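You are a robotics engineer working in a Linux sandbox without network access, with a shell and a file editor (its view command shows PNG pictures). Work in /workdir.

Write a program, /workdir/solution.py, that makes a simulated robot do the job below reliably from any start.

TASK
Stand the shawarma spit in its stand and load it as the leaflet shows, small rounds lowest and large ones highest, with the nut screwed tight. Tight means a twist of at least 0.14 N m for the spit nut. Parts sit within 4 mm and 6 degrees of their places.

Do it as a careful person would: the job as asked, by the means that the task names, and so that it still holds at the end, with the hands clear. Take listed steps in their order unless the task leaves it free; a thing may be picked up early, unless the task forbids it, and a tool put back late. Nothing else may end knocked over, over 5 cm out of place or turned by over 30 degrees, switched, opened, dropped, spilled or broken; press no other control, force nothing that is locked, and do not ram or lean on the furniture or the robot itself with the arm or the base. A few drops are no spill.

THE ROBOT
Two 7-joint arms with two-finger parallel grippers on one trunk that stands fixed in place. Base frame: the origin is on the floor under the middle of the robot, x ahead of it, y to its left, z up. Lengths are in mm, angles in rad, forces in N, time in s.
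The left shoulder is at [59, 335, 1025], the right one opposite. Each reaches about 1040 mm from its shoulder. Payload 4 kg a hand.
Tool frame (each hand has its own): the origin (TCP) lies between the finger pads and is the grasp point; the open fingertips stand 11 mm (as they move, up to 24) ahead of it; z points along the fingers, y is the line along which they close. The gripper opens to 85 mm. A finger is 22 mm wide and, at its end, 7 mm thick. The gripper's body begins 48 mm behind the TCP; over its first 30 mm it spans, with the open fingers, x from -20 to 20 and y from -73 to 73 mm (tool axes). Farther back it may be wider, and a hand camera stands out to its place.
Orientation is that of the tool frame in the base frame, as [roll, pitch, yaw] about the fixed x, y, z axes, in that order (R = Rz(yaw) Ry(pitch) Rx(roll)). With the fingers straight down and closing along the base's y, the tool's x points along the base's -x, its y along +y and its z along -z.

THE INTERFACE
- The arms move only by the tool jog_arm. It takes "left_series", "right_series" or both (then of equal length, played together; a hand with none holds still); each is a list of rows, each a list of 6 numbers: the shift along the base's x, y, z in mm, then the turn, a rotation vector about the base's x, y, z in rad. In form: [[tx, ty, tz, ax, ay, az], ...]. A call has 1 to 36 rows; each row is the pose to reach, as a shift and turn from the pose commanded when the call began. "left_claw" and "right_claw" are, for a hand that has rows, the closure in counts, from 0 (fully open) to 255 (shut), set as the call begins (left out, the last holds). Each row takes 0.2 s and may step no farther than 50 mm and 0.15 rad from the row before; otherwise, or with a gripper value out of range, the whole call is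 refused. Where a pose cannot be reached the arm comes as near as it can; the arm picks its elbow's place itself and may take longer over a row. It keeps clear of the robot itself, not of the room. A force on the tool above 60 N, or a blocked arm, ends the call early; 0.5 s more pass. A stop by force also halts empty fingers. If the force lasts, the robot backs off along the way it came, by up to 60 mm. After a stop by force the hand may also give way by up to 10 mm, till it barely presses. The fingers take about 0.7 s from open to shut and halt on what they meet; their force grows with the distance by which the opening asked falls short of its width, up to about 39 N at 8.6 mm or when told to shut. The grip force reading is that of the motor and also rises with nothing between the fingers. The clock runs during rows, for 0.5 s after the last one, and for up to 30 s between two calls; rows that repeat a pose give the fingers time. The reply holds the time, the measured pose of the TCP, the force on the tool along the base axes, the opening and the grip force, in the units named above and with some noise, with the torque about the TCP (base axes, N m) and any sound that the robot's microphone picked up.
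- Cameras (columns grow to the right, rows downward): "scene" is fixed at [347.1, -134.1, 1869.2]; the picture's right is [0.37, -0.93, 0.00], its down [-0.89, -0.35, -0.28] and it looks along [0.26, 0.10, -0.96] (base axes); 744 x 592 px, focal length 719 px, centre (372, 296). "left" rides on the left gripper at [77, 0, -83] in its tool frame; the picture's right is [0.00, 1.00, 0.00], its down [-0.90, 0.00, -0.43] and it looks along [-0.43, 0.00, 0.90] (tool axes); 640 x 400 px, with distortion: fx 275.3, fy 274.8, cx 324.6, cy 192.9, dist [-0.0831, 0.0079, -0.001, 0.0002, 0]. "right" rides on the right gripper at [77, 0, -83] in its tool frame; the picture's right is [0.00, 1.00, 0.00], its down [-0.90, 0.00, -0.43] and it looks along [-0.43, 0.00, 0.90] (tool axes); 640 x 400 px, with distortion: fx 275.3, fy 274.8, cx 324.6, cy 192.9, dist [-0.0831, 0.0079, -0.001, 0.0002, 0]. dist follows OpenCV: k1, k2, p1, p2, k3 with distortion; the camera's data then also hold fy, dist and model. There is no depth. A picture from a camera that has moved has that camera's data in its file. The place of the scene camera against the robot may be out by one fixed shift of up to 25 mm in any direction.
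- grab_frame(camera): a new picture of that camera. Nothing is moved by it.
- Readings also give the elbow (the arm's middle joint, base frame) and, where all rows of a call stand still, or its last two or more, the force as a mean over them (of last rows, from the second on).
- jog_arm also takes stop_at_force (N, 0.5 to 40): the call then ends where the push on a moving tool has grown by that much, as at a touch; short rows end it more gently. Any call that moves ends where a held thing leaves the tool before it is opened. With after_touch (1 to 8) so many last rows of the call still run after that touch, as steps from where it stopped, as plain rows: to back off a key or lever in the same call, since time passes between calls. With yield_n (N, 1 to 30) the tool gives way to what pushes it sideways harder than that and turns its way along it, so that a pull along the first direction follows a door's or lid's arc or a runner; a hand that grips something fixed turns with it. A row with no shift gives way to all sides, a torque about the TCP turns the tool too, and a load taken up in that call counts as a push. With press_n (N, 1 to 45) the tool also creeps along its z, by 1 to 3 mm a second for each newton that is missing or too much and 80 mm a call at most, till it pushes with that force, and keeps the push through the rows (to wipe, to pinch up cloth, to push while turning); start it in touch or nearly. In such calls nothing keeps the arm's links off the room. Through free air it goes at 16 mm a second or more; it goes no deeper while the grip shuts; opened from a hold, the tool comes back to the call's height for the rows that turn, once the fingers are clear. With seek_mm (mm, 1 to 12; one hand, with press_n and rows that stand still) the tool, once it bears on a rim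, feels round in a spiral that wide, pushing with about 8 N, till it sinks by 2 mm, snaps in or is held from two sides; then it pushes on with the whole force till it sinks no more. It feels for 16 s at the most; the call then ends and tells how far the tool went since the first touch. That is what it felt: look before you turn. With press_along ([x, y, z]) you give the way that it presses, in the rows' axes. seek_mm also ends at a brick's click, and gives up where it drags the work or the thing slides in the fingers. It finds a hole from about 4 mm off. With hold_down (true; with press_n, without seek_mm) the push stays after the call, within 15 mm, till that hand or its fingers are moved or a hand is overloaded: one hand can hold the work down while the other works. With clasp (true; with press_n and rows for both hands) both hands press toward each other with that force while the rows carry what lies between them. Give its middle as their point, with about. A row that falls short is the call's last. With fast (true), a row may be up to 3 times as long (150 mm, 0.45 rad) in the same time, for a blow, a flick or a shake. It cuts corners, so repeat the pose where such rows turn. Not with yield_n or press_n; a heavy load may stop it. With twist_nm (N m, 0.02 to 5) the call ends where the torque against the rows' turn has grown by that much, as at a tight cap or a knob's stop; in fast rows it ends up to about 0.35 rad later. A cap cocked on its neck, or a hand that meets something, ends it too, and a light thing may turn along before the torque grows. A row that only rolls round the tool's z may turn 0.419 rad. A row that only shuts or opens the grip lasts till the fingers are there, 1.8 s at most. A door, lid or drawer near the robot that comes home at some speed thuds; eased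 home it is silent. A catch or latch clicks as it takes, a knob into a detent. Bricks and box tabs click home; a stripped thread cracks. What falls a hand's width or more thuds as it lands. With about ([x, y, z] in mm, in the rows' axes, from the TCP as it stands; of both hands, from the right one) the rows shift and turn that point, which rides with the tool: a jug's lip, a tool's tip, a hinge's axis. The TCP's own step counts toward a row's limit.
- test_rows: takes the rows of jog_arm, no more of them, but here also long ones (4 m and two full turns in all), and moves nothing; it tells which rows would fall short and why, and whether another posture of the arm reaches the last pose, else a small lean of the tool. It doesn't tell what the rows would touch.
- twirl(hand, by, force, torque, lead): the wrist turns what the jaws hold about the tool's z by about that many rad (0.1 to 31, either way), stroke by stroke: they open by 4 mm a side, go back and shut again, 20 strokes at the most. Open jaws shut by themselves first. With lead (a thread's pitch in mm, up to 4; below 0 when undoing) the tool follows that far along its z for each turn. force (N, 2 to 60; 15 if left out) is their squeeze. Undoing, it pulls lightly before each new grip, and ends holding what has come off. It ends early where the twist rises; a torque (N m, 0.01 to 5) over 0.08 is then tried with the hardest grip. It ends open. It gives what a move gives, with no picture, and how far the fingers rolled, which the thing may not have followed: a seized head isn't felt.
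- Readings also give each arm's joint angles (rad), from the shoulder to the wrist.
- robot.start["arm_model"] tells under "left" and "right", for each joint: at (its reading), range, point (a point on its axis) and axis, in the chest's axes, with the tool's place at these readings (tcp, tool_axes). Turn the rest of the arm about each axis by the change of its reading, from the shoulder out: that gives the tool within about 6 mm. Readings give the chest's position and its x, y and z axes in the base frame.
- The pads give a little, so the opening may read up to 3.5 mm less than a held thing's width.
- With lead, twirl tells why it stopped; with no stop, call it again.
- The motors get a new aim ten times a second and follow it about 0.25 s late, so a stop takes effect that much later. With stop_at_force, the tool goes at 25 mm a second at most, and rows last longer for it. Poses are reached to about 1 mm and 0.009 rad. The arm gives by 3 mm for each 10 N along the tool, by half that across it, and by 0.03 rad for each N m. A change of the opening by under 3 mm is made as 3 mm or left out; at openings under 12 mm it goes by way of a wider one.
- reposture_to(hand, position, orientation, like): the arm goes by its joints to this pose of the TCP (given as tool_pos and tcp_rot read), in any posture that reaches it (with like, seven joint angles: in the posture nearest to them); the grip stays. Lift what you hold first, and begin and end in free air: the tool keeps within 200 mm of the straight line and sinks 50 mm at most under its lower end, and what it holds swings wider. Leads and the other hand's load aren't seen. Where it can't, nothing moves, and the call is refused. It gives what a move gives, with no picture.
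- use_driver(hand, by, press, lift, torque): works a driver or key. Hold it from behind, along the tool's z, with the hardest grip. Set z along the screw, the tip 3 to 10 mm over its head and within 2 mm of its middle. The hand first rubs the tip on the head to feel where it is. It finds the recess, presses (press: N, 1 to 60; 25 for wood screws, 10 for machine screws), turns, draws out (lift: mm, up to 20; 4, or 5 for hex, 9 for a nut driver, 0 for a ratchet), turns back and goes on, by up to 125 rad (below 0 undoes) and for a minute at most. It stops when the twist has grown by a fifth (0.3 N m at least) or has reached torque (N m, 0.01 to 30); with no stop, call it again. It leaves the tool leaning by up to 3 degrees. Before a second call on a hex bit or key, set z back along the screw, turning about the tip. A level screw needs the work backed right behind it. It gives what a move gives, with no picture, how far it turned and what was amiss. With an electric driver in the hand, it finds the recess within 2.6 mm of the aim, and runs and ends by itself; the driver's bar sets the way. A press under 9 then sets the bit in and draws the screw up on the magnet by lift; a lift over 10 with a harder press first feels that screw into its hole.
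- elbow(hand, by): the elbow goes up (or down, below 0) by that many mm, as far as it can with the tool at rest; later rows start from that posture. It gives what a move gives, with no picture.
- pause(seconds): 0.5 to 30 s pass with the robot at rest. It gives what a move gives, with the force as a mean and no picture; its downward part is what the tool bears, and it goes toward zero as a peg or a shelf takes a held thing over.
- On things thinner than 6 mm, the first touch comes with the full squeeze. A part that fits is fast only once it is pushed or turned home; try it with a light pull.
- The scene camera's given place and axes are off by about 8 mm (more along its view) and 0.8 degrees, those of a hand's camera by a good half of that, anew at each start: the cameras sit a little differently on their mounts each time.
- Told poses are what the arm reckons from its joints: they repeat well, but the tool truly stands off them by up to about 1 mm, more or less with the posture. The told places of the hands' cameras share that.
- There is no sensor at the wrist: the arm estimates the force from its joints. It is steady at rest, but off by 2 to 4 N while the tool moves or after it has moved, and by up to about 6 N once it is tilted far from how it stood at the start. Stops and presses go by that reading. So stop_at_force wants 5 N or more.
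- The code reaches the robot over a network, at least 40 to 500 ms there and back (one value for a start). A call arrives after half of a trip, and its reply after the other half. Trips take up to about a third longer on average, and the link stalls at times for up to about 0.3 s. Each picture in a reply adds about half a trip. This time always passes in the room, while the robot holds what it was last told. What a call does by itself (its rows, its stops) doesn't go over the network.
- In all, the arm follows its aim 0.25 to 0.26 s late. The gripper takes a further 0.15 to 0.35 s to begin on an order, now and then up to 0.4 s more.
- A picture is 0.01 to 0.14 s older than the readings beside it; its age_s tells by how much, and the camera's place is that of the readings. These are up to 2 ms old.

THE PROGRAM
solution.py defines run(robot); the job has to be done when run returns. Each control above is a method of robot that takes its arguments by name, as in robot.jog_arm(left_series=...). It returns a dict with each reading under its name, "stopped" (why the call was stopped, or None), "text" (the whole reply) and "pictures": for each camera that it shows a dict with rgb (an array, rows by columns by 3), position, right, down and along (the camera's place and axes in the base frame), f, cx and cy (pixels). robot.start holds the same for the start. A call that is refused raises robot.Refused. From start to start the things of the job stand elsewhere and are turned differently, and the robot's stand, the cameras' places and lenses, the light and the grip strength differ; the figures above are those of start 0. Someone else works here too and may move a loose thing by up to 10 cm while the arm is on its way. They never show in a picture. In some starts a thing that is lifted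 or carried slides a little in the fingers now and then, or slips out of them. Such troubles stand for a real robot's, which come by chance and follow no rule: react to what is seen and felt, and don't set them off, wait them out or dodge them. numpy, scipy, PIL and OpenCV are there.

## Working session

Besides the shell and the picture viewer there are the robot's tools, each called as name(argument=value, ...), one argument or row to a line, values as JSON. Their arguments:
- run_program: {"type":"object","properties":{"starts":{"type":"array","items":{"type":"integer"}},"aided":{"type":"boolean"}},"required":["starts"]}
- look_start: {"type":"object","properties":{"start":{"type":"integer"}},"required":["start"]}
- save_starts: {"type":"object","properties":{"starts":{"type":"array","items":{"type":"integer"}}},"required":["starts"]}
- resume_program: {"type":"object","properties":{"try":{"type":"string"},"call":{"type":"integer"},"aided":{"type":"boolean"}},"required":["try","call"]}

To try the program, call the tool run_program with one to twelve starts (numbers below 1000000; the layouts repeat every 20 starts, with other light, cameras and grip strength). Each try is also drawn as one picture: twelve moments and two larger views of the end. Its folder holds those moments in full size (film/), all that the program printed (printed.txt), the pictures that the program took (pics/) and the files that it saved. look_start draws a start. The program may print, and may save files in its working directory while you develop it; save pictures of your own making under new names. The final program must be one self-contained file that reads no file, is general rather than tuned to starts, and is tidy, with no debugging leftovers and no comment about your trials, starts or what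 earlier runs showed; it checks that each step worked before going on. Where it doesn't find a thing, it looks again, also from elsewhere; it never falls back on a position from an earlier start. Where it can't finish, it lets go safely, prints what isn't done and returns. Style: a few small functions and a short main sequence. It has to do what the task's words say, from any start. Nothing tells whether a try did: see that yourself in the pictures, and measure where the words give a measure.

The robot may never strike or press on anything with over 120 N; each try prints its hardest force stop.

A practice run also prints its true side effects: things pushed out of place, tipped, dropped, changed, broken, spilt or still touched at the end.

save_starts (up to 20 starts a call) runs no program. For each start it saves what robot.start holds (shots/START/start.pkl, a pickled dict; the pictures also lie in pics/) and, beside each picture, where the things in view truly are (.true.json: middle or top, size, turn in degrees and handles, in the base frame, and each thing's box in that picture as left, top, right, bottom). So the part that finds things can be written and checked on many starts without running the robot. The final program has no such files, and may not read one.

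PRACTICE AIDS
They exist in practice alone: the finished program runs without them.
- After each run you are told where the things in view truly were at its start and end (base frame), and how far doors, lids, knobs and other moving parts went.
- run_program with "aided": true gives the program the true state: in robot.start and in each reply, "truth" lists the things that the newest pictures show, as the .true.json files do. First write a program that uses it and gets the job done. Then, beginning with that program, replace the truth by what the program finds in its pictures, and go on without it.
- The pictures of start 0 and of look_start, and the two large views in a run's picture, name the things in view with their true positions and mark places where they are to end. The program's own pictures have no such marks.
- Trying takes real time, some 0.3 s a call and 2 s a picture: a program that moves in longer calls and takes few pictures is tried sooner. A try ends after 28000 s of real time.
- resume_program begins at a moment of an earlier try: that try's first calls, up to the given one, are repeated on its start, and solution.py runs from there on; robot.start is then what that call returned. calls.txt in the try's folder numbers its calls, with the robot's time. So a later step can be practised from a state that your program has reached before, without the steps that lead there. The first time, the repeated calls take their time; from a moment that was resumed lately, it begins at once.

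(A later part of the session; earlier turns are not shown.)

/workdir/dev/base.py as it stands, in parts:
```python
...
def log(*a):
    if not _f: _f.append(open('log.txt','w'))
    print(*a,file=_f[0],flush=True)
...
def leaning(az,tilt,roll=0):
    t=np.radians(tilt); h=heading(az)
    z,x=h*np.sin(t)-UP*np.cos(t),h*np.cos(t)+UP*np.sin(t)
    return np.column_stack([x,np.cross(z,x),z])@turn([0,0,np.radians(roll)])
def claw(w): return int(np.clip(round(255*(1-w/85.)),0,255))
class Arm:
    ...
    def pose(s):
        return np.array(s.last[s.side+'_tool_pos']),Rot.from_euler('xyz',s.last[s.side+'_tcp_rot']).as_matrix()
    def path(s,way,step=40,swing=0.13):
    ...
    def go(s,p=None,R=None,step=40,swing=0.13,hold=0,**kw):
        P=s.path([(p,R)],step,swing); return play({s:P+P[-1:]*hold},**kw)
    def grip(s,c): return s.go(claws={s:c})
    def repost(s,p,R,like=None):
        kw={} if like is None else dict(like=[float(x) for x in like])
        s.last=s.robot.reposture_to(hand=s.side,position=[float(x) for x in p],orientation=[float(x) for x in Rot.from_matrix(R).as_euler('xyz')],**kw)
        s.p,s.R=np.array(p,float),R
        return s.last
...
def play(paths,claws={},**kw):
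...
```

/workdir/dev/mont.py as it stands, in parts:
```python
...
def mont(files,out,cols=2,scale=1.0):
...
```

View /workdir/runs/007_start0/film.png

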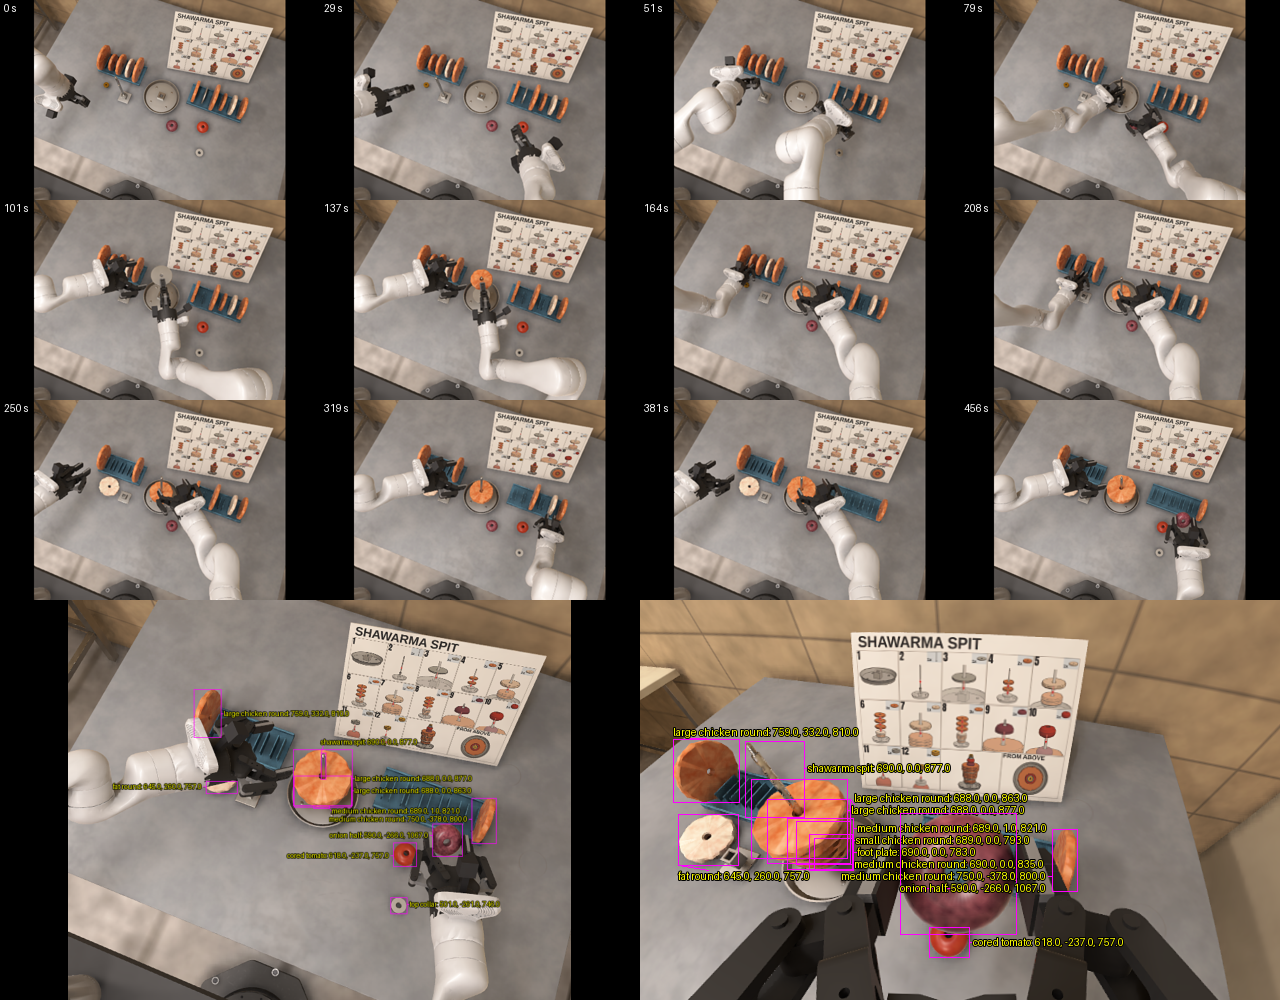

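```bash
cd /workdir && for s in 1 2 3; do echo == $s; grep -v '^shot\|truth\|^survey\|^down\|^out\|^on l\|^on r' runs/007_start$s/log.txt | sed -e 's/ M \[[^]]*\]//' -e 's/ e \[[^]]*\]//' -e 's/ F \[[^]]*\]//' | grep 'STOP\|^grip\|^watch\|home\|heard\|high' | cut -c1-130; done; grep -h 'truth' runs/007_start3/log.txt; grep -h -A8 '^over' runs/007_start[12]/log.txt | grep 'truth' | grep '10[0-9][0-9].0\] ' | cut -c10-
```

```text
== 1
home l 49.6 [ 579.7  270.2 1080.2] w 85.3 0.0 [-0.67  0.14 -0.67  2.3   0.51 -0.41 -0.28] [  97  368 1442]
home r 54.1 [ 579.4 -269.8 1079.5] w 85.3 0.1 [-0.11  0.09 -0.06  2.31  0.66 -0.47 -0.46] [  98 -339 1444]
grip l 61.6 [619.3 172.9 854.5] w 9.7 34.1
STOPPED stopped in row 12 (left hand): the force on the tool changed by as much as was asked; the 
watch l 75.0 [ 625.8   63.4 1112.8] w 84.8 0.1 [-0.61  0.55 -1.15  1.89  0.84 -0.05 -0.27] [ 230  459 1387]
grip r 81.3 [ 725.4 -194.2  808. ] w 6.0 33.6
grip r 110.7 [ 723.4 -286.1  810. ] w 13.2 10.7
watch r 138.4 [ 627.1  -63.2 1113.8] w 84.8 0.0 [-0.04  0.3  -0.28  1.89  1.42 -0.46 -1.07] [ 183 -340 1427]
grip l 144.4 [723.1 286.2 810.7] w 13.2 12.0
grip l 173.2 [718.9 193.9 817.1] w 13.2 7.8
grip l 201.5 [714.5 239.8 824.6] w 13.2 10.0
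watch l 227.6 [ 626.6   63.  1112.3] w 85.3 0.1 [-0.5   0.45 -0.94  1.89  1.28 -0.19 -0.78] [ 212  421 1406]
grip r 232.8 [ 714.7 -147.9  825.7] w 13.2 11.0
grip r 259.1 [ 714.9 -377.8  825.1] w 13.2 10.3
grip r 284.6 [ 719.2 -332.1  817.5] w 13.2 6.8
grip r 310.3 [ 706.7 -240.2  840.8] w 13.2 14.8
watch r 334.2 [ 626.7  -64.1 1112.8] w 85.3 0.1 [-0.03  0.3  -0.27  1.9   1.41 -0.47 -1.05] [ 185 -340 1427]
grip l 340.2 [705.8 147.8 839.3] w 13.2 14.3
grip l 365.6 [706.1 331.7 839.6] w 13.2 15.3
watch l 388.8 [ 627.2   63.5 1113.3] w 85.3 0.0 [-0.35  0.38 -0.7   1.89  1.4  -0.31 -0.97] [ 199  388 1417]
grip r 395.1 [ 644.6 -208.6  765.9] w 52.4 0.1 [ 0.14  0.82  0.    1.95  0.48 -0.26 -0.29] [ 364 -291 1312]
home r 398.7 [ 579.5 -270.1 1079.4] w 52.4 0.1 [-0.08  0.09 -0.02  2.31  0.69 -0.47 -0.49] [  98 -339 1444]
high r 402.8 [ 600.  -229.8 1079.5] w 52.4 0.0 [-0.23  0.23 -0.34  1.69 -0.24  0.69  0.55] [ 149 -357 1435]
home r 420.1 [ 579.7 -270.  1079.8] w 70.4 0.1 [-0.07  0.09 -0.02  2.31  0.66 -0.47 -0.47] [  98 -338 1443]
grip r 426.0 [ 532.2 -126.1  771.1] w 53.2 5.3 [ 0.42  0.74 -0.02  2.23 -0.13 -0.44  0.06] [ 322 -218 1335]
home r 429.7 [ 579.6 -270.1 1079.6] w 53.2 5.0 [-0.12  0.09 -0.07  2.31  0.68 -0.46 -0.48] [  97 -340 1443]
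== 2
home l 55.5 [ 580.   269.9 1079.8] w 85.3 0.0 [-0.69  0.14 -0.69  2.29  0.51 -0.4  -0.28] [  96  369 1442]
home r 60.3 [ 580.1 -269.6 1080.1] w 85.3 0.1 [-0.01  0.09  0.05  2.32  0.67 -0.47 -0.48] [  98 -336 1443]
grip l 68.2 [619.  172.5 854.8] w 9.6 41.4
STOPPED stopped in row 11 (left hand): the force on the tool changed by as much as was asked; the 
watch l 83.4 [ 626.8   63.4 1113.4] w 84.7 0.1 [-0.61  0.55 -1.16  1.88  0.81 -0.04 -0.24] [ 230  460 1387]
grip r 91.2 [ 725.8 -194.   807.1] w 6.1 41.3
grip r 124.2 [ 723.4 -286.   809.8] w 13.3 16.2
watch r 154.8 [ 627.2  -62.8 1112.4] w 85.3 0.0 [-0.04  0.3  -0.28  1.9   1.4  -0.45 -1.04] [ 184 -340 1426]
grip l 161.2 [723.3 286.1 809.5] w 13.3 14.2
grip l 194.0 [719.  194.  817.6] w 13.3 11.5
grip l 226.8 [714.9 240.2 825.6] w 13.3 16.2
watch l 257.1 [ 626.5   63.1 1112.7] w 85.3 0.2 [-0.54  0.48 -1.02  1.88  1.33 -0.13 -0.8 ] [ 218  434 1400]
grip r 265.3 [ 715.2 -147.5  825.3] w 13.3 16.1
grip r 297.3 [ 714.9 -377.8  824.7] w 13.3 15.7
grip r 327.8 [ 719.4 -332.   817.4] w 13.3 8.3
grip r 358.2 [ 706.  -240.1  840.5] w 13.3 19.9
watch r 385.6 [ 626.9  -63.2 1112. ] w 85.3 0.1 [-0.04  0.31 -0.29  1.9   1.4  -0.46 -1.04] [ 185 -341 1425]
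grip l 392.5 [705.9 148.1 840.2] w 13.3 19.5
grip l 421.6 [706.2 331.8 839.6] w 13.3 19.1
watch l 447.7 [ 627.2   62.5 1113. ] w 85.3 0.1 [-0.36  0.38 -0.73  1.89  1.4  -0.28 -0.96] [ 199  390 1416]
grip r 454.8 [ 516.6 -137.5  766.3] w 54.5 6.0 [ 0.41  0.75 -0.02  2.29 -0.11 -0.52  0.04] [ 326 -221 1332]
home r 459.8 [ 580.2 -269.9 1080. ] w 54.5 6.5 [-0.1   0.09 -0.05  2.31  0.66 -0.46 -0.47] [  97 -338 1443]
== 3
home l 52.0 [ 580.3  270.1 1079.9] w 85.0 0.0 [-0.69  0.14 -0.69  2.29  0.52 -0.42 -0.28] [  98  371 1441]
home r 56.5 [ 580.  -269.6 1079.8] w 85.0 0.1 [-0.16  0.1  -0.11  2.31  0.63 -0.46 -0.44] [  98 -340 1443]
grip l 63.1 [619.3 172.7 854.9] w 9.8 34.9
STOPPED stopped in row 12 (left hand): the force on the tool changed by as much as was asked; the 
watch l 75.8 [ 626.5   63.4 1113.6] w 85.0 0.1 [-0.62  0.56 -1.17  1.88  0.86 -0.04 -0.28] [ 232  463 1384]
grip r 81.9 [ 724.8 -194.2  807.3] w 5.9 34.6
STOPPED stopped in row 5 (right hand): the force on the tool changed by as much as was asked; the 
   truth shawarma spit [689.0, -1.0, 922.0] -90.0 0 [791.0, 1053.0]
   truth shawarma spit [690.0, 0.0, 877.0] -90.0 0 [746.0, 1008.0]
   truth shawarma spit [690.0, 0.0, 877.0] -90.0 0 [746.0, 1008.0]
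   truth foot plate [686.0, 20.0, 1021.0] 89.0 180 [1018.0, 1024.0]
foot plate [690.0, 1.0, 1020.0] 88.0 180 [1016.0, 1023.0]
small chicken round [690.0, 0.0, 1025.0] 88.0 179 [1017.0, 1033.0]
small chicken round [690.0, -1.0, 1025.0] -88.0 0 [1017.0, 1032.0]
fat round [690.0, 0.0, 1024.0] -88.0 0 [1017.0, 1032.0]
medium chicken round [690.0, 0.0, 1024.0] -88.0 0 [1017.0, 1032.0]
medium chicken round [690.0, 1.0, 1025.0] 88.0 179 [1017.0, 1032.0]
medium chicken round [690.0, 0.0, 1024.0] 88.0 179 [1016.0, 1032.0]
fat round [690.0, 1.0, 1025.0] 88.0 179 [1017.0, 1032.0]
large chicken round [691.0, 1.0, 1025.0] 88.0 180 [1017.0, 1032.0]
large chicken round [690.0, 0.0, 1024.0] -88.0 1 [1017.0, 1032.0]
large chicken round [692.0, 0.0, 1024.0] -88.0 0 [1016.0, 1031.0]
foot plate [689.0, -1.0, 1021.0] 88.0 180 [1017.0, 1024.0]
small chicken round [690.0, -1.0, 1025.0] 88.0 180 [1018.0, 1032.0]
small chicken round [690.0, 0.0, 1025.0] -88.0 0 [1017.0, 1032.0]
fat round [690.0, 0.0, 1024.0] -88.0 0 [1017.0, 1031.0]
medium chicken round [690.0, -1.0, 1024.0] -88.0 0 [1017.0, 1031.0]
medium chicken round [690.0, 0.0, 1025.0] 88.0 180 [1018.0, 1032.0]
medium chicken round [691.0, 0.0, 1025.0] 88.0 180 [1017.0, 1032.0]
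fat round [690.0, 0.0, 1025.0] 88.0 180 [1017.0, 1032.0]
large chicken round [692.0, 0.0, 1025.0] 88.0 180 [1018.0, 1033.0]
large chicken round [690.0, 0.0, 1024.0] -88.0 0 [1017.0, 1032.0]
large chicken round [691.0, 0.0, 1025.0] -88.0 0 [1017.0, 1032.0]
```

```bash
cd /workdir && head -30 runs/007_start0/calls.txt | cut -c1-200; cat runs/007_start0/printed.txt | tail -5 | cut -c1-200; ls runs/007_start0/pics | grep png | tr '\n' ' '
```

```text
1 5.4 s jog_arm
2 15.0 s reposture_to
3 23.6 s reposture_to
4 24.9 s jog_arm
5 25.2 s grab_frame
6 25.7 s grab_frame
7 28.3 s jog_arm
8 28.6 s grab_frame
9 29.2 s grab_frame
10 32.9 s jog_arm
11 33.3 s grab_frame
12 33.8 s grab_frame
13 36.1 s jog_arm
14 36.4 s grab_frame
15 36.9 s grab_frame
16 40.9 s jog_arm
17 41.3 s grab_frame
18 41.8 s grab_frame
19 45.4 s jog_arm
20 45.7 s grab_frame
21 46.2 s grab_frame
22 50.5 s jog_arm
23 50.8 s grab_frame
24 51.3 s grab_frame
25 53.7 s jog_arm
26 58.2 s reposture_to
27 63.0 s reposture_to
28 66.3 s jog_arm
29 66.6 s grab_frame
30 67.1 s grab_frame
           ~~~~~~~~~~~~^^
Refused: it found no way there; nothing moved
000_left.png 000_right.png 000_scene.png 008_left.png 009_right.png 011_left.png 012_right.png 015_left.png 016_right.png 019_left.png 020_right.png 022_left.png 024_right.png 026_left.png 027_right.png 030_left.png 031_right.png 038_left.png 039_right.png 045_right.png 046_left.png 051_left.png 052_right.png 055_left.png 056_right.png 058_right.png 065_left.png 066_right.png 072_right.png 073_left.png 077_right.png 083_left.png 084_right.png 091_right.png 092_left.png 098_left.png 104_right.png 105_left.png 112_left.png 113_right.png 116_left.png 122_right.png 123_left.png 129_left.png 130_right.png 134_left.png 139_right.png 140_left.png 146_left.png 147_right.png 153_right.png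 159_left.png 160_right.png 165_right.png 166_left.png 170_right.png 175_left.png 176_right.png 182_right.png 183_left.png 186_right.png 192_left.png 193_right.png 199_right.png 200_left.png 203_right.png 209_left.png 210_right.png 215_right.png 216_left.png 222_left.png 227_right.png 228_left.png 234_left.png 235_right.png 238_left.png 244_right.png 245_left.png 250_left.png 251_right.png 257_right.png 
```

```bash
cd /workdir && cat > dev/e7.py <<'EOF'
def run(robot):
    L,R=Arm(robot,'left'),Arm(robot,'right'); both=(L,R)
    play({a:a.path([([380,a.sg*330,1150],None)]) for a in both})
    a=R; a.repost([580,-270,1080],leaning(15,65),[0,0.1,0,2.3,0.6,-0.45,-0.45])
    live=[None]
    def where(nm,near):
        def pick(r):
            c=[t for t in r.get('truth',[]) if nm in t['name']]
            return min(c,key=lambda t:np.linalg.norm(np.array(t['centre'])-near)) if c else None
        if live[0]: return pick(a.last)
        old=pick(a.last); new=pick(robot.grab_frame(camera='right'))
        if live[0] is None and new and new['centre'][2]>850: live[0]=bool(old and old['centre']==new['centre']); log('live',live)
        return new
    todo=[(-148,53,'medium'),(-378,53,'medium'),(-240,63,'large'),(-286,43,'small')]; n=0; x=760
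    while todo and a.last['clock']<330:
        y,r,nm=todo[0]; n+=1; w=(10,8)[n%2]
        c=np.array([x,y,746+r]); Q=leaning(0,60); s=r-1
        play({a:a.path([(c-Q[:,2]*(s+50)+[0,0,30],Q),(c-Q[:,2]*(s+50),Q)])},claws={a:claw(21)})
        robot.grab_frame(camera='right') if n==1 or lost else 0
        lost=False
        a.go(c-Q[:,2]*s,step=12); a.grip(claw(w)); f=a.last['right_grasp_force']
        V=leaning(0,90); H=leaning(0,90,90); top=np.array([x,y,950.])
        out=[]; prev=np.array([0,0,s])
        for tag,cc,RR,st in (('up1',c+[0,0,40],Q,10),('up2',top,V,20),('roll',top,H,20),('go',top+[-60,60,70],H,20),('back',top,H,20),('unroll',top,V,20),('down',c+[0,0,40],Q,20)):
            a.go(cc-RR[:,2]*s,RR,step=st); p,M=a.pose()
            if a.last['stopped'] or a.last['right_gripper_width']<11.5:
                a.go(hold=5); live0=live[0]; live[0]=False; t=where(nm,cc); live[0]=live0
                out.append(f"{tag}:OUT {(a.last['stopped'] or '')[:20]} z{(p+M[:,2]*s)[2]-c[2]:.0f} -> {t and (t['centre'],t['tilt'])}"); lost=True; break
            t=where(nm,cc); d=(np.array(t['centre'])-p)@M if t else prev
            if np.linalg.norm(d-prev)>2.5: out.append(f'{tag}:slid {(d-prev).round(0)}')
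            prev=d
        log(n,a.last['clock'],nm,f,*out)
        if lost:
            if t and abs(t['centre'][1]-y)<4 and abs(t['centre'][2]-c[2])<5: x=t['centre'][0]
            else: todo.pop(0); x=760
            a.go(np.r_[a.p[:2],max(a.p[2],980)]); a.go(R=Q)
            continue
        a.go(c+[0,0,1]-Q@[prev[0],0,prev[2]],step=10); a.grip(claw(21)); a.go(a.p-Q[:,2]*50,step=15)
EOF
cat dev/base.py dev/e7.py > solution.py
```

```text
(no output)
```

run_program(
  starts=[0,3,4,5,6,7,8,9],
  aided=true,
)

```text
start 0: the program ran to its end; ended at 342 s after 170 calls; force stops 0; side effects: none; picture: runs/008_start0/film.png
truly, at the start (base frame, mm): shawarma spit middle [625.0, 170.0, 877.0], turned -90.0 degrees; foot plate middle [760.0, -194.0, 787.0], turned 90.0 degrees; small chicken round middle [760.0, 286.0, 789.0], turned 90.0 degrees; small chicken round middle [760.0, -286.0, 789.0], turned 90.0 degrees; fat round middle [760.0, 194.0, 794.0], turned 90.0 degrees; medium chicken round middle [760.0, 240.0, 799.0], turned 180.0 degrees; medium chicken round middle [760.0, -148.0, 799.0], turned 180.0 degrees; medium chicken round middle [760.0, -378.0, 799.0], turned 180.0 degrees; fat round middle [760.0, -332.0, 794.0], turned 90.0 degrees; large chicken round middle [760.0, 332.0, 809.0], turned 90.0 degrees; large chicken round middle [760.0, 148.0, 809.0], turned 90.0 degrees; large chicken round middle [760.0, -240.0, 809.0], turned 90.0 degrees; onion half middle [574.0, -99.0, 750.0], turned -108.0 degrees; cored tomato middle [618.0, -237.0, 757.0], turned -105.0 degrees; top collar middle [501.0, -261.0, 746.0], turned -92.0 degrees; spit nut middle [649.0, 280.0, 747.0], turned -127.0 degrees
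truly, at the end (base frame, mm): shawarma spit middle [625.0, 170.0, 877.0], turned -90.0 degrees; foot plate middle [760.0, -194.0, 787.0], turned 90.0 degrees; small chicken round middle [760.0, 286.0, 789.0], turned 90.0 degrees; small chicken round middle [760.0, -286.0, 789.0], turned 90.0 degrees; fat round middle [760.0, 194.0, 794.0], turned 90.0 degrees; medium chicken round middle [760.0, 240.0, 799.0], turned 180.0 degrees; medium chicken round middle [764.0, -148.0, 799.0], turned 180.0 degrees; medium chicken round middle [760.0, -378.0, 799.0], turned 180.0 degrees; fat round middle [760.0, -332.0, 794.0], turned 90.0 degrees; large chicken round middle [760.0, 332.0, 809.0], turned 90.0 degrees; large chicken round middle [760.0, 148.0, 809.0], turned 90.0 degrees; large chicken round middle [760.0, -240.0, 809.0], turned 90.0 degrees; onion half middle [574.0, -99.0, 750.0], turned -108.0 degrees; cored tomato middle [618.0, -237.0, 757.0], turned -105.0 degrees; top collar middle [501.0, -261.0, 746.0], turned -92.0 degrees; spit nut middle [649.0, 280.0, 747.0], turned -127.0 degrees

start 3: the program ran to its end; ended at 353 s after 194 calls; force stops 0; side effects: none; picture: runs/008_start3/film.png
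truly, at the start (base frame, mm): shawarma spit middle [625.0, 170.0, 877.0], turned -90.0 degrees; foot plate middle [760.0, -194.0, 787.0], turned 90.0 degrees; small chicken round middle [760.0, 286.0, 789.0], turned 90.0 degrees; small chicken round middle [760.0, -286.0, 789.0], turned 90.0 degrees; fat round middle [760.0, 194.0, 794.0], turned 90.0 degrees; medium chicken round middle [760.0, 240.0, 799.0], turned 180.0 degrees; medium chicken round middle [760.0, -148.0, 799.0], turned 180.0 degrees; medium chicken round middle [760.0, -378.0, 799.0], turned 180.0 degrees; fat round middle [760.0, -332.0, 794.0], turned 90.0 degrees; large chicken round middle [760.0, 332.0, 809.0], turned 90.0 degrees; large chicken round middle [760.0, 148.0, 809.0], turned 90.0 degrees; large chicken round middle [760.0, -240.0, 809.0], turned 90.0 degrees; onion half middle [567.0, -82.0, 750.0], turned -55.0 degrees; cored tomato middle [551.0, -217.0, 757.0], turned -99.0 degrees; top collar middle [569.0, -339.0, 746.0], turned -123.0 degrees; spit nut middle [579.0, 285.0, 747.0], turned -61.0 degrees
truly, at the end (base frame, mm): shawarma spit middle [625.0, 170.0, 877.0], turned -90.0 degrees; foot plate middle [741.0, -197.0, 787.0], turned 12.0 degrees; small chicken round middle [760.0, 286.0, 789.0], turned 90.0 degrees; small chicken round middle [760.0, -286.0, 789.0], turned 90.0 degrees; fat round middle [760.0, 194.0, 794.0], turned 90.0 degrees; medium chicken round middle [760.0, 240.0, 799.0], turned 180.0 degrees; medium chicken round middle [846.0, -176.0, 757.0], turned 148.0 degrees; medium chicken round middle [751.0, -378.0, 800.0], turned 0.0 degrees; fat round middle [760.0, -332.0, 794.0], turned 90.0 degrees; large chicken round middle [760.0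, 332.0, 809.0], turned 90.0 degrees; large chicken round middle [760.0, 148.0, 809.0], turned 90.0 degrees; large chicken round middle [759.0, -245.0, 809.0], turned 90.0 degrees; onion half middle [567.0, -82.0, 750.0], turned -55.0 degrees; cored tomato middle [551.0, -217.0, 757.0], turned -99.0 degrees; top collar middle [569.0, -339.0, 746.0], turned -123.0 degrees; spit nut middle [579.0, 285.0, 747.0], turned -61.0 degrees

start 4: the program ran to its end; ended at 350 s after 187 calls; force stops 0; side effects: none; picture: runs/008_start4/film.png
truly, at the start (base frame, mm): shawarma spit middle [625.0, 170.0, 877.0], turned -90.0 degrees; foot plate middle [760.0, -194.0, 787.0], turned 90.0 degrees; small chicken round middle [760.0, 286.0, 789.0], turned 90.0 degrees; small chicken round middle [760.0, -286.0, 789.0], turned 90.0 degrees; fat round middle [760.0, 194.0, 794.0], turned 90.0 degrees; medium chicken round middle [760.0, 240.0, 799.0], turned -180.0 degrees; medium chicken round middle [760.0, -148.0, 799.0], turned -180.0 degrees; medium chicken round middle [760.0, -378.0, 799.0], turned -180.0 degrees; fat round middle [760.0, -332.0, 794.0], turned 90.0 degrees; large chicken round middle [760.0, 332.0, 809.0], turned 90.0 degrees; large chicken round middle [760.0, 148.0, 809.0], turned 90.0 degrees; large chicken round middle [760.0, -240.0, 809.0], turned 90.0 degrees; onion half middle [543.0, -149.0, 750.0], turned -74.0 degrees; cored tomato middle [647.0, -270.0, 757.0], turned -98.0 degrees; top collar middle [640.0, -368.0, 746.0], turned -53.0 degrees; spit nut middle [637.0, 279.0, 747.0], turned -97.0 degrees
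truly, at the end (base frame, mm): shawarma spit middle [625.0, 170.0, 877.0], turned -90.0 degrees; foot plate middle [760.0, -194.0, 787.0], turned 90.0 degrees; small chicken round middle [760.0, 286.0, 789.0], turned 90.0 degrees; small chicken round middle [760.0, -286.0, 789.0], turned 90.0 degrees; fat round middle [760.0, 194.0, 794.0], turned 90.0 degrees; medium chicken round middle [760.0, 240.0, 799.0], turned -180.0 degrees; medium chicken round middle [779.0, -148.0, 800.0], turned -180.0 degrees; medium chicken round middle [760.0, -378.0, 799.0], turned -180.0 degrees; fat round middle [760.0, -332.0, 794.0], turned 90.0 degrees; large chicken round middle [760.0, 332.0, 809.0], turned 90.0 degrees; large chicken round middle [760.0, 148.0, 809.0], turned 90.0 degrees; large chicken round middle [760.0, -240.0, 809.0], turned 90.0 degrees; onion half middle [543.0, -149.0, 750.0], turned -74.0 degrees; cored tomato middle [647.0, -270.0, 757.0], turned -98.0 degrees; top collar middle [640.0, -368.0, 746.0], turned -53.0 degrees; spit nut middle [637.0, 279.0, 747.0], turned -97.0 degrees

start 5: the program ran to its end; ended at 343 s after 187 calls; force stops 0; side effects: none; picture: runs/008_start5/film.png
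truly, at the start (base frame, mm): shawarma spit middle [625.0, 170.0, 877.0], turned -90.0 degrees; foot plate middle [760.0, -194.0, 787.0], turned 90.0 degrees; small chicken round middle [760.0, 286.0, 789.0], turned 90.0 degrees; small chicken round middle [760.0, -286.0, 789.0], turned 90.0 degrees; fat round middle [760.0, 194.0, 794.0], turned 90.0 degrees; medium chicken round middle [760.0, 240.0, 799.0], turned 180.0 degrees; medium chicken round middle [760.0, -148.0, 799.0], turned 180.0 degrees; medium chicken round middle [760.0, -378.0, 799.0], turned 180.0 degrees; fat round middle [760.0, -332.0, 794.0], turned 90.0 degrees; large chicken round middle [760.0, 332.0, 809.0], turned 90.0 degrees; large chicken round middle [760.0, 148.0, 809.0], turned 90.0 degrees; large chicken round middle [760.0, -240.0, 809.0], turned 90.0 degrees; onion half middle [519.0, -51.0, 750.0], turned -115.0 degrees; cored tomato middle [545.0, -206.0, 757.0], turned -112.0 degrees; top collar middle [647.0, -275.0, 746.0], turned -120.0 degrees; spit nut middle [503.0, 227.0, 747.0], turned -78.0 degrees
truly, at the end (base frame, mm): shawarma spit middle [625.0, 170.0, 877.0], turned -90.0 degrees; foot plate middle [760.0, -194.0, 787.0], turned 90.0 degrees; small chicken round middle [760.0, 286.0, 789.0], turned 90.0 degrees; small chicken round middle [760.0, -286.0, 789.0], turned 90.0 degrees; fat round middle [760.0, 194.0, 794.0], turned 90.0 degrees; medium chicken round middle [760.0, 240.0, 799.0], turned 180.0 degrees; medium chicken round middle [746.0, -148.0, 800.0], turned 0.0 degrees; medium chicken round middle [760.0, -378.0, 799.0], turned 180.0 degrees; fat round middle [760.0, -332.0, 794.0], turned 90.0 degrees; large chicken round middle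 [760.0, 332.0, 809.0], turned 90.0 degrees; large chicken round middle [760.0, 148.0, 809.0], turned 90.0 degrees; large chicken round middle [760.0, -240.0, 809.0], turned 90.0 degrees; onion half middle [519.0, -51.0, 750.0], turned -115.0 degrees; cored tomato middle [545.0, -206.0, 757.0], turned -112.0 degrees; top collar middle [647.0, -275.0, 746.0], turned -120.0 degrees; spit nut middle [503.0, 227.0, 747.0], turned -78.0 degrees

start 6: the program ran to its end; ended at 343 s after 174 calls; force stops 0; side effects: none; picture: runs/008_start6/film.png
truly, at the start (base frame, mm): shawarma spit middle [625.0, 170.0, 877.0], turned -90.0 degrees; foot plate middle [760.0, -194.0, 787.0], turned 90.0 degrees; small chicken round middle [760.0, 286.0, 789.0], turned 90.0 degrees; small chicken round middle [760.0, -286.0, 789.0], turned 90.0 degrees; fat round middle [760.0, 194.0, 794.0], turned 90.0 degrees; medium chicken round middle [760.0, 240.0, 799.0], turned 180.0 degrees; medium chicken round middle [760.0, -148.0, 799.0], turned 180.0 degrees; medium chicken round middle [760.0, -378.0, 799.0], turned 180.0 degrees; fat round middle [760.0, -332.0, 794.0], turned 90.0 degrees; large chicken round middle [760.0, 332.0, 809.0], turned 90.0 degrees; large chicken round middle [760.0, 148.0, 809.0], turned 90.0 degrees; large chicken round middle [760.0, -240.0, 809.0], turned 90.0 degrees; onion half middle [581.0, -131.0, 750.0], turned -111.0 degrees; cored tomato middle [549.0, -242.0, 757.0], turned -56.0 degrees; top collar middle [607.0, -339.0, 746.0], turned -114.0 degrees; spit nut middle [495.0, 222.0, 747.0], turned -81.0 degrees
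truly, at the end (base frame, mm): shawarma spit middle [625.0, 170.0, 877.0], turned -90.0 degrees; foot plate middle [760.0, -194.0, 787.0], turned 90.0 degrees; small chicken round middle [760.0, 286.0, 789.0], turned 90.0 degrees; small chicken round middle [760.0, -286.0, 789.0], turned 90.0 degrees; fat round middle [760.0, 194.0, 794.0], turned 90.0 degrees; medium chicken round middle [760.0, 240.0, 799.0], turned 180.0 degrees; medium chicken round middle [759.0, -147.0, 800.0], turned 180.0 degrees; medium chicken round middle [760.0, -378.0, 799.0], turned 180.0 degrees; fat round middle [760.0, -332.0, 794.0], turned 90.0 degrees; large chicken round middle [760.0, 332.0, 809.0], turned 90.0 degrees; large chicken round middle [760.0, 148.0, 809.0], turned 90.0 degrees; large chicken round middle [760.0, -240.0, 809.0], turned 90.0 degrees; onion half middle [581.0, -131.0, 750.0], turned -111.0 degrees; cored tomato middle [549.0, -242.0, 757.0], turned -56.0 degrees; top collar middle [607.0, -339.0, 746.0], turned -114.0 degrees; spit nut middle [495.0, 222.0, 747.0], turned -81.0 degrees

start 7: the program ran to its end; ended at 340 s after 174 calls; force stops 0; side effects: none; picture: runs/008_start7/film.png
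truly, at the start (base frame, mm): shawarma spit middle [625.0, 170.0, 877.0], turned -90.0 degrees; foot plate middle [760.0, -194.0, 787.0], turned 90.0 degrees; small chicken round middle [760.0, 286.0, 789.0], turned 90.0 degrees; small chicken round middle [760.0, -286.0, 789.0], turned 90.0 degrees; fat round middle [760.0, 194.0, 794.0], turned 90.0 degrees; medium chicken round middle [760.0, 240.0, 799.0], turned 180.0 degrees; medium chicken round middle [760.0, -148.0, 799.0], turned 180.0 degrees; medium chicken round middle [760.0, -378.0, 799.0], turned 180.0 degrees; fat round middle [760.0, -332.0, 794.0], turned 90.0 degrees; large chicken round middle [760.0, 332.0, 809.0], turned 90.0 degrees; large chicken round middle [760.0, 148.0, 809.0], turned 90.0 degrees; large chicken round middle [760.0, -240.0, 809.0], turned 90.0 degrees; onion half middle [583.0, -81.0, 750.0], turned -126.0 degrees; cored tomato middle [583.0, -256.0, 757.0], turned -104.0 degrees; top collar middle [513.0, -321.0, 746.0], turned -88.0 degrees; spit nut middle [536.0, 180.0, 747.0], turned -73.0 degrees
truly, at the end (base frame, mm): shawarma spit middle [625.0, 170.0, 877.0], turned -90.0 degrees; foot plate middle [760.0, -194.0, 787.0], turned 90.0 degrees; small chicken round middle [760.0, 286.0, 789.0], turned 90.0 degrees; small chicken round middle [760.0, -286.0, 789.0], turned 90.0 degrees; fat round middle [760.0, 194.0, 794.0], turned 90.0 degrees; medium chicken round middle [760.0, 240.0, 799.0], turned 180.0 degrees; medium chicken round middle [743.0, -148.0, 800.0], turned 0.0 degrees; medium chicken round middle [760.0, -378.0, 799.0], turned 180.0 degrees; fat round middle [760.0, -332.0, 794.0], turned 90.0 degrees; large chicken round middle [760.0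, 332.0, 809.0], turned 90.0 degrees; large chicken round middle [760.0, 148.0, 809.0], turned 90.0 degrees; large chicken round middle [760.0, -240.0, 809.0], turned 90.0 degrees; onion half middle [583.0, -81.0, 750.0], turned -126.0 degrees; cored tomato middle [583.0, -256.0, 757.0], turned -104.0 degrees; top collar middle [513.0, -321.0, 746.0], turned -88.0 degrees; spit nut middle [536.0, 180.0, 747.0], turned -73.0 degrees

start 8: the program ran to its end; ended at 349 s after 200 calls; force stops 0; side effects: none; picture: runs/008_start8/film.png
truly, at the start (base frame, mm): shawarma spit middle [625.0, 170.0, 877.0], turned -90.0 degrees; foot plate middle [760.0, -194.0, 787.0], turned 90.0 degrees; small chicken round middle [760.0, 286.0, 789.0], turned 90.0 degrees; small chicken round middle [760.0, -286.0, 789.0], turned 90.0 degrees; fat round middle [760.0, 194.0, 794.0], turned 90.0 degrees; medium chicken round middle [760.0, 240.0, 799.0], turned 180.0 degrees; medium chicken round middle [760.0, -148.0, 799.0], turned 180.0 degrees; medium chicken round middle [760.0, -378.0, 799.0], turned 180.0 degrees; fat round middle [760.0, -332.0, 794.0], turned 90.0 degrees; large chicken round middle [760.0, 332.0, 809.0], turned 90.0 degrees; large chicken round middle [760.0, 148.0, 809.0], turned 90.0 degrees; large chicken round middle [760.0, -240.0, 809.0], turned 90.0 degrees; onion half middle [631.0, -171.0, 750.0], turned -71.0 degrees; cored tomato middle [532.0, -168.0, 757.0], turned -81.0 degrees; top collar middle [558.0, -323.0, 746.0], turned -127.0 degrees; spit nut middle [511.0, 256.0, 747.0], turned -62.0 degrees
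truly, at the end (base frame, mm): shawarma spit middle [625.0, 170.0, 877.0], turned -90.0 degrees; foot plate middle [760.0, -194.0, 787.0], turned 90.0 degrees; small chicken round middle [760.0, 286.0, 789.0], turned 90.0 degrees; small chicken round middle [760.0, -286.0, 789.0], turned 90.0 degrees; fat round middle [760.0, 194.0, 794.0], turned 90.0 degrees; medium chicken round middle [760.0, 240.0, 799.0], turned 180.0 degrees; medium chicken round middle [753.0, -147.0, 800.0], turned 0.0 degrees; medium chicken round middle [760.0, -378.0, 799.0], turned 180.0 degrees; fat round middle [760.0, -332.0, 794.0], turned 90.0 degrees; large chicken round middle [760.0, 332.0, 809.0], turned 90.0 degrees; large chicken round middle [760.0, 148.0, 809.0], turned 90.0 degrees; large chicken round middle [760.0, -240.0, 809.0], turned 90.0 degrees; onion half middle [631.0, -171.0, 750.0], turned -71.0 degrees; cored tomato middle [532.0, -168.0, 757.0], turned -81.0 degrees; top collar middle [558.0, -323.0, 746.0], turned -127.0 degrees; spit nut middle [511.0, 256.0, 747.0], turned -62.0 degrees

start 9: the program ran to its end; ended at 352 s after 187 calls; force stops 0; side effects: none; picture: runs/008_start9/film.png
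truly, at the start (base frame, mm): shawarma spit middle [625.0, 170.0, 877.0], turned -90.0 degrees; foot plate middle [760.0, -194.0, 787.0], turned 90.0 degrees; small chicken round middle [760.0, 286.0, 789.0], turned 90.0 degrees; small chicken round middle [760.0, -286.0, 789.0], turned 90.0 degrees; fat round middle [760.0, 194.0, 794.0], turned 90.0 degrees; medium chicken round middle [760.0, 240.0, 799.0], turned 180.0 degrees; medium chicken round middle [760.0, -148.0, 799.0], turned 180.0 degrees; medium chicken round middle [760.0, -378.0, 799.0], turned 180.0 degrees; fat round middle [760.0, -332.0, 794.0], turned 90.0 degrees; large chicken round middle [760.0, 332.0, 809.0], turned 90.0 degrees; large chicken round middle [760.0, 148.0, 809.0], turned 90.0 degrees; large chicken round middle [760.0, -240.0, 809.0], turned 90.0 degrees; onion half middle [584.0, -99.0, 750.0], turned -64.0 degrees; cored tomato middle [639.0, -241.0, 757.0], turned -109.0 degrees; top collar middle [630.0, -352.0, 746.0], turned -121.0 degrees; spit nut middle [556.0, 190.0, 747.0], turned -105.0 degrees
truly, at the end (base frame, mm): shawarma spit middle [625.0, 170.0, 877.0], turned -90.0 degrees; foot plate middle [760.0, -194.0, 787.0], turned 90.0 degrees; small chicken round middle [760.0, 286.0, 789.0], turned 90.0 degrees; small chicken round middle [760.0, -286.0, 789.0], turned 90.0 degrees; fat round middle [760.0, 194.0, 794.0], turned 90.0 degrees; medium chicken round middle [760.0, 240.0, 799.0], turned 180.0 degrees; medium chicken round middle [777.0, -149.0, 799.0], turned 0.0 degrees; medium chicken round middle [760.0, -378.0, 799.0], turned 180.0 degrees; fat round middle [760.0, -332.0, 794.0], turned 90.0 degrees; large chicken round middle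 [760.0, 332.0, 809.0], turned 90.0 degrees; large chicken round middle [760.0, 148.0, 809.0], turned 90.0 degrees; large chicken round middle [760.0, -240.0, 809.0], turned 90.0 degrees; onion half middle [584.0, -99.0, 750.0], turned -64.0 degrees; cored tomato middle [639.0, -241.0, 757.0], turned -109.0 degrees; top collar middle [630.0, -352.0, 746.0], turned -121.0 degrees; spit nut middle [556.0, 190.0, 747.0], turned -105.0 degrees
```

```bash
cd /workdir; for s in 0 3 4 5 6 7 8 9; do echo == $s $(grep -c '^[0-9]' runs/008_start$s/log.txt) cycles; grep 'slid\|OUT\|live' runs/008_start$s/log.txt | cut -c1-220; done
```

```text
== 0 13 cycles
live [True]
3 89.1 medium 22.4 up1:slid [-0. -0. -3.] back:slid [3. 0. 2.]
4 102.3 medium 13.2 up1:OUT  z40 -> ([765.0, -148.0, 799.0], 90)
10 258.2 medium 13.5 up1:slid [-22.  -0.   2.]
13 337.2 medium 19.6 up1:slid [-1. -1. -2.]
== 3 15 cycles
live [True]
2 59.4 medium 15.7 up1:slid [-1. -0. -4.]
3 84.0 medium 23.0 up1:slid [2. 0. 3.]
5 131.3 medium 23.0 up1:slid [ 8.  0. 15.]
7 170.5 medium 23.4 up1:slid [-1.  0. -4.] roll:OUT  z152 -> ([846.0, -176.0, 757.0], 169)
10 231.0 medium 15.6 up1:OUT  z41 -> ([755.0, -378.0, 799.0], 90)
11 254.2 medium 23.4 roll:slid [-3. -0.  1.]
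12 277.1 medium 15.9 up1:slid [-2.  0. -3.] roll:slid [-3. -0.  0.]
13 300.3 medium 23.7 up1:slid [-3.  0. -8.]
14 323.6 medium 15.8 up1:slid [ -5.  -0. -11.]
15 347.4 medium 23.5 up1:slid [ -4.   0. -10.]
== 4 14 cycles
live [True]
2 59.2 medium 6.3 up1:slid [-1.  0. -4.]
3 83.0 medium 11.4 up1:slid [5. 0. 6.]
4 107.0 medium 6.5 up1:slid [ -9.   0. -17.]
5 130.9 medium 11.5 up1:slid [-4. -0. -6.]
7 177.7 medium 11.4 up1:slid [-1.  0. -4.]
8 201.1 medium 6.6 up1:slid [ 7.  0. 10.]
9 226.3 medium 10.9 up1:slid [ 7.  1. 10.]
11 274.7 medium 11.0 up1:slid [ 9.  1. 13.]
12 298.3 medium 6.7 up1:slid [ 8.  0. 15.] up2:slid [-4.  0.  1.] roll:slid [-4.  0.  0.] unroll:slid [-5. -0.  1.] down:slid [-2. -0. -1.]
13 321.5 medium 12.1 up1:slid [-1.  1. -4.]
14 345.6 medium 6.3 up1:slid [-1.  0. -3.]
== 5 14 cycles
live [True]
7 175.6 medium 22.8 up1:slid [ -7.  -1. -16.]
8 197.8 medium 15.6 up1:slid [ 8. -0. 12.]
10 244.9 medium 14.8 up1:slid [-4. -1. -8.]
14 338.0 medium 15.2 up1:slid [ -8.  -1. -15.]
== 6 13 cycles
live [True]
1 36.1 medium 17.0 roll:slid [-0.  3. -1.]
3 85.5 medium 19.6 up1:slid [ 2. -0.  2.]
7 184.8 medium 20.1 up1:slid [ -8.  -1. -17.]
8 210.2 medium 11.8 up1:slid [ 9. -1. 16.]
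9 235.3 medium 19.1 up1:slid [ 5. -0.  9.] roll:slid [-1.  2.  1.]
10 262.1 medium 12.2 up1:slid [ 4. -1.  5.]
12 313.3 medium 13.1 up1:slid [ 1. -1.  3.]
13 338.7 medium 18.9 up1:slid [ -9.  -1. -16.]
== 7 13 cycles
live [True]
4 110.5 medium 15.2 up1:slid [ 9. -0. 15.]
5 136.7 medium 26.9 up1:slid [2. 0. 3.]
6 161.1 medium 15.9 up1:slid [-2.  0. -3.]
7 186.3 medium 27.0 up1:slid [-2. -0. -4.]
8 210.7 medium 15.6 up1:slid [2. 0. 2.]
10 260.4 medium 15.4 up1:slid [ -8.  -0. -16.]
11 286.0 medium 27.4 up1:slid [-3.  0. -5.]
13 335.6 medium 26.8 up1:slid [-2. -0. -3.]
== 8 15 cycles
live [True]
2 55.9 medium 11.2 up1:slid [-2.  0. -2.]
5 122.7 medium 16.6 up1:slid [-3. -0. -7.]
6 145.3 medium 11.8 up1:slid [ -8.  -1. -13.]
7 168.0 medium 16.9 up1:slid [-1. -0. -3.]
9 212.0 medium 16.9 up1:slid [-1. -1. -3.]
10 234.1 medium 11.6 up1:slid [ -5.  -0. -10.]
12 278.3 medium 11.8 up1:slid [ -5.  -0. -10.]
13 300.9 medium 16.9 up1:slid [10. -0. 15.]
14 323.2 medium 11.5 up1:slid [-2. -1. -6.]
15 345.2 medium 16.9 up1:slid [-0. -0. -3.]
== 9 14 cycles
live [True]
3 81.4 medium 14.8 up1:slid [-2.  0. -4.]
4 104.8 medium 10.1 up1:slid [ -9.   0. -14.]
5 131.4 medium 14.1 up1:slid [ -4.   0. -11.]
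6 156.8 medium 9.5 up1:slid [ -6.   0. -11.]
8 203.4 medium 9.9 up1:slid [ 2. -0.  1.]
9 227.3 medium 14.9 up1:slid [ -7.  -0. -13.]
10 250.8 medium 10.0 up1:slid [ 8.  0. 13.]
11 274.4 medium 14.2 up1:slid [ -9.   0. -17.]
12 299.1 medium 10.0 up1:slid [-3. -0. -6.]
13 323.5 medium 14.1 up1:slid [ 8.  1. 13.]
14 347.4 medium 10.1 up1:slid [6. 0. 9.]
```

```bash
cd /workdir && cat > dev/shots.py <<'EOF'
import glob,sys
def shots(run):
    "tagged pictures of an aided run: list of (tag, side, file)"
    tags=[l.split()[1:] for l in open(run+'/log.txt') if l.startswith('shot')]
    fs=[f for f in sorted(glob.glob(run+'/pics/*.png')) if '/000_' not in f][14:]
    return [(' '.join(t[:-1]),t[-1],f) for t,f in zip(tags,fs)]
if __name__=='__main__':
    for s in shots(sys.argv[1]): print(s)
EOF
python3 - <<'EOF'
import sys; sys.path.insert(0,'dev')
from shots import shots; from mont import mont
S=shots('runs/007_start2')
for i,s in enumerate(S[:14]): print(i,s)
print(len(S))
pick=[S[i][2] for i in (0,1,2,3,9,12)]+[s[2] for s in S if s[0]=='over large'][2:3]+[s[2] for s in S if s[0]=='out large'][-1:]
mont(pick,'v/a.png',2,1)
EOF
```

```text
0 ('holder', 'left', 'runs/007_start2/pics/038_left.png')
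1 ('holder', 'right', 'runs/007_start2/pics/039_right.png')
2 ('spitheld', 'right', 'runs/007_start2/pics/045_right.png')
3 ('spitheld', 'left', 'runs/007_start2/pics/046_left.png')
4 ('stood', 'left', 'runs/007_start2/pics/051_left.png')
5 ('stood', 'right', 'runs/007_start2/pics/052_right.png')
6 ('rod', 'left', 'runs/007_start2/pics/055_left.png')
7 ('rod', 'right', 'runs/007_start2/pics/056_right.png')
8 ('pre foot', 'right', 'runs/007_start2/pics/058_right.png')
9 ('over foot', 'left', 'runs/007_start2/pics/065_left.png')
10 ('over foot', 'right', 'runs/007_start2/pics/066_right.png')
11 ('out foot', 'right', 'runs/007_start2/pics/072_right.png')
12 ('out foot', 'left', 'runs/007_start2/pics/073_left.png')
13 ('pre small', 'right', 'runs/007_start2/pics/077_right.png')
64
```

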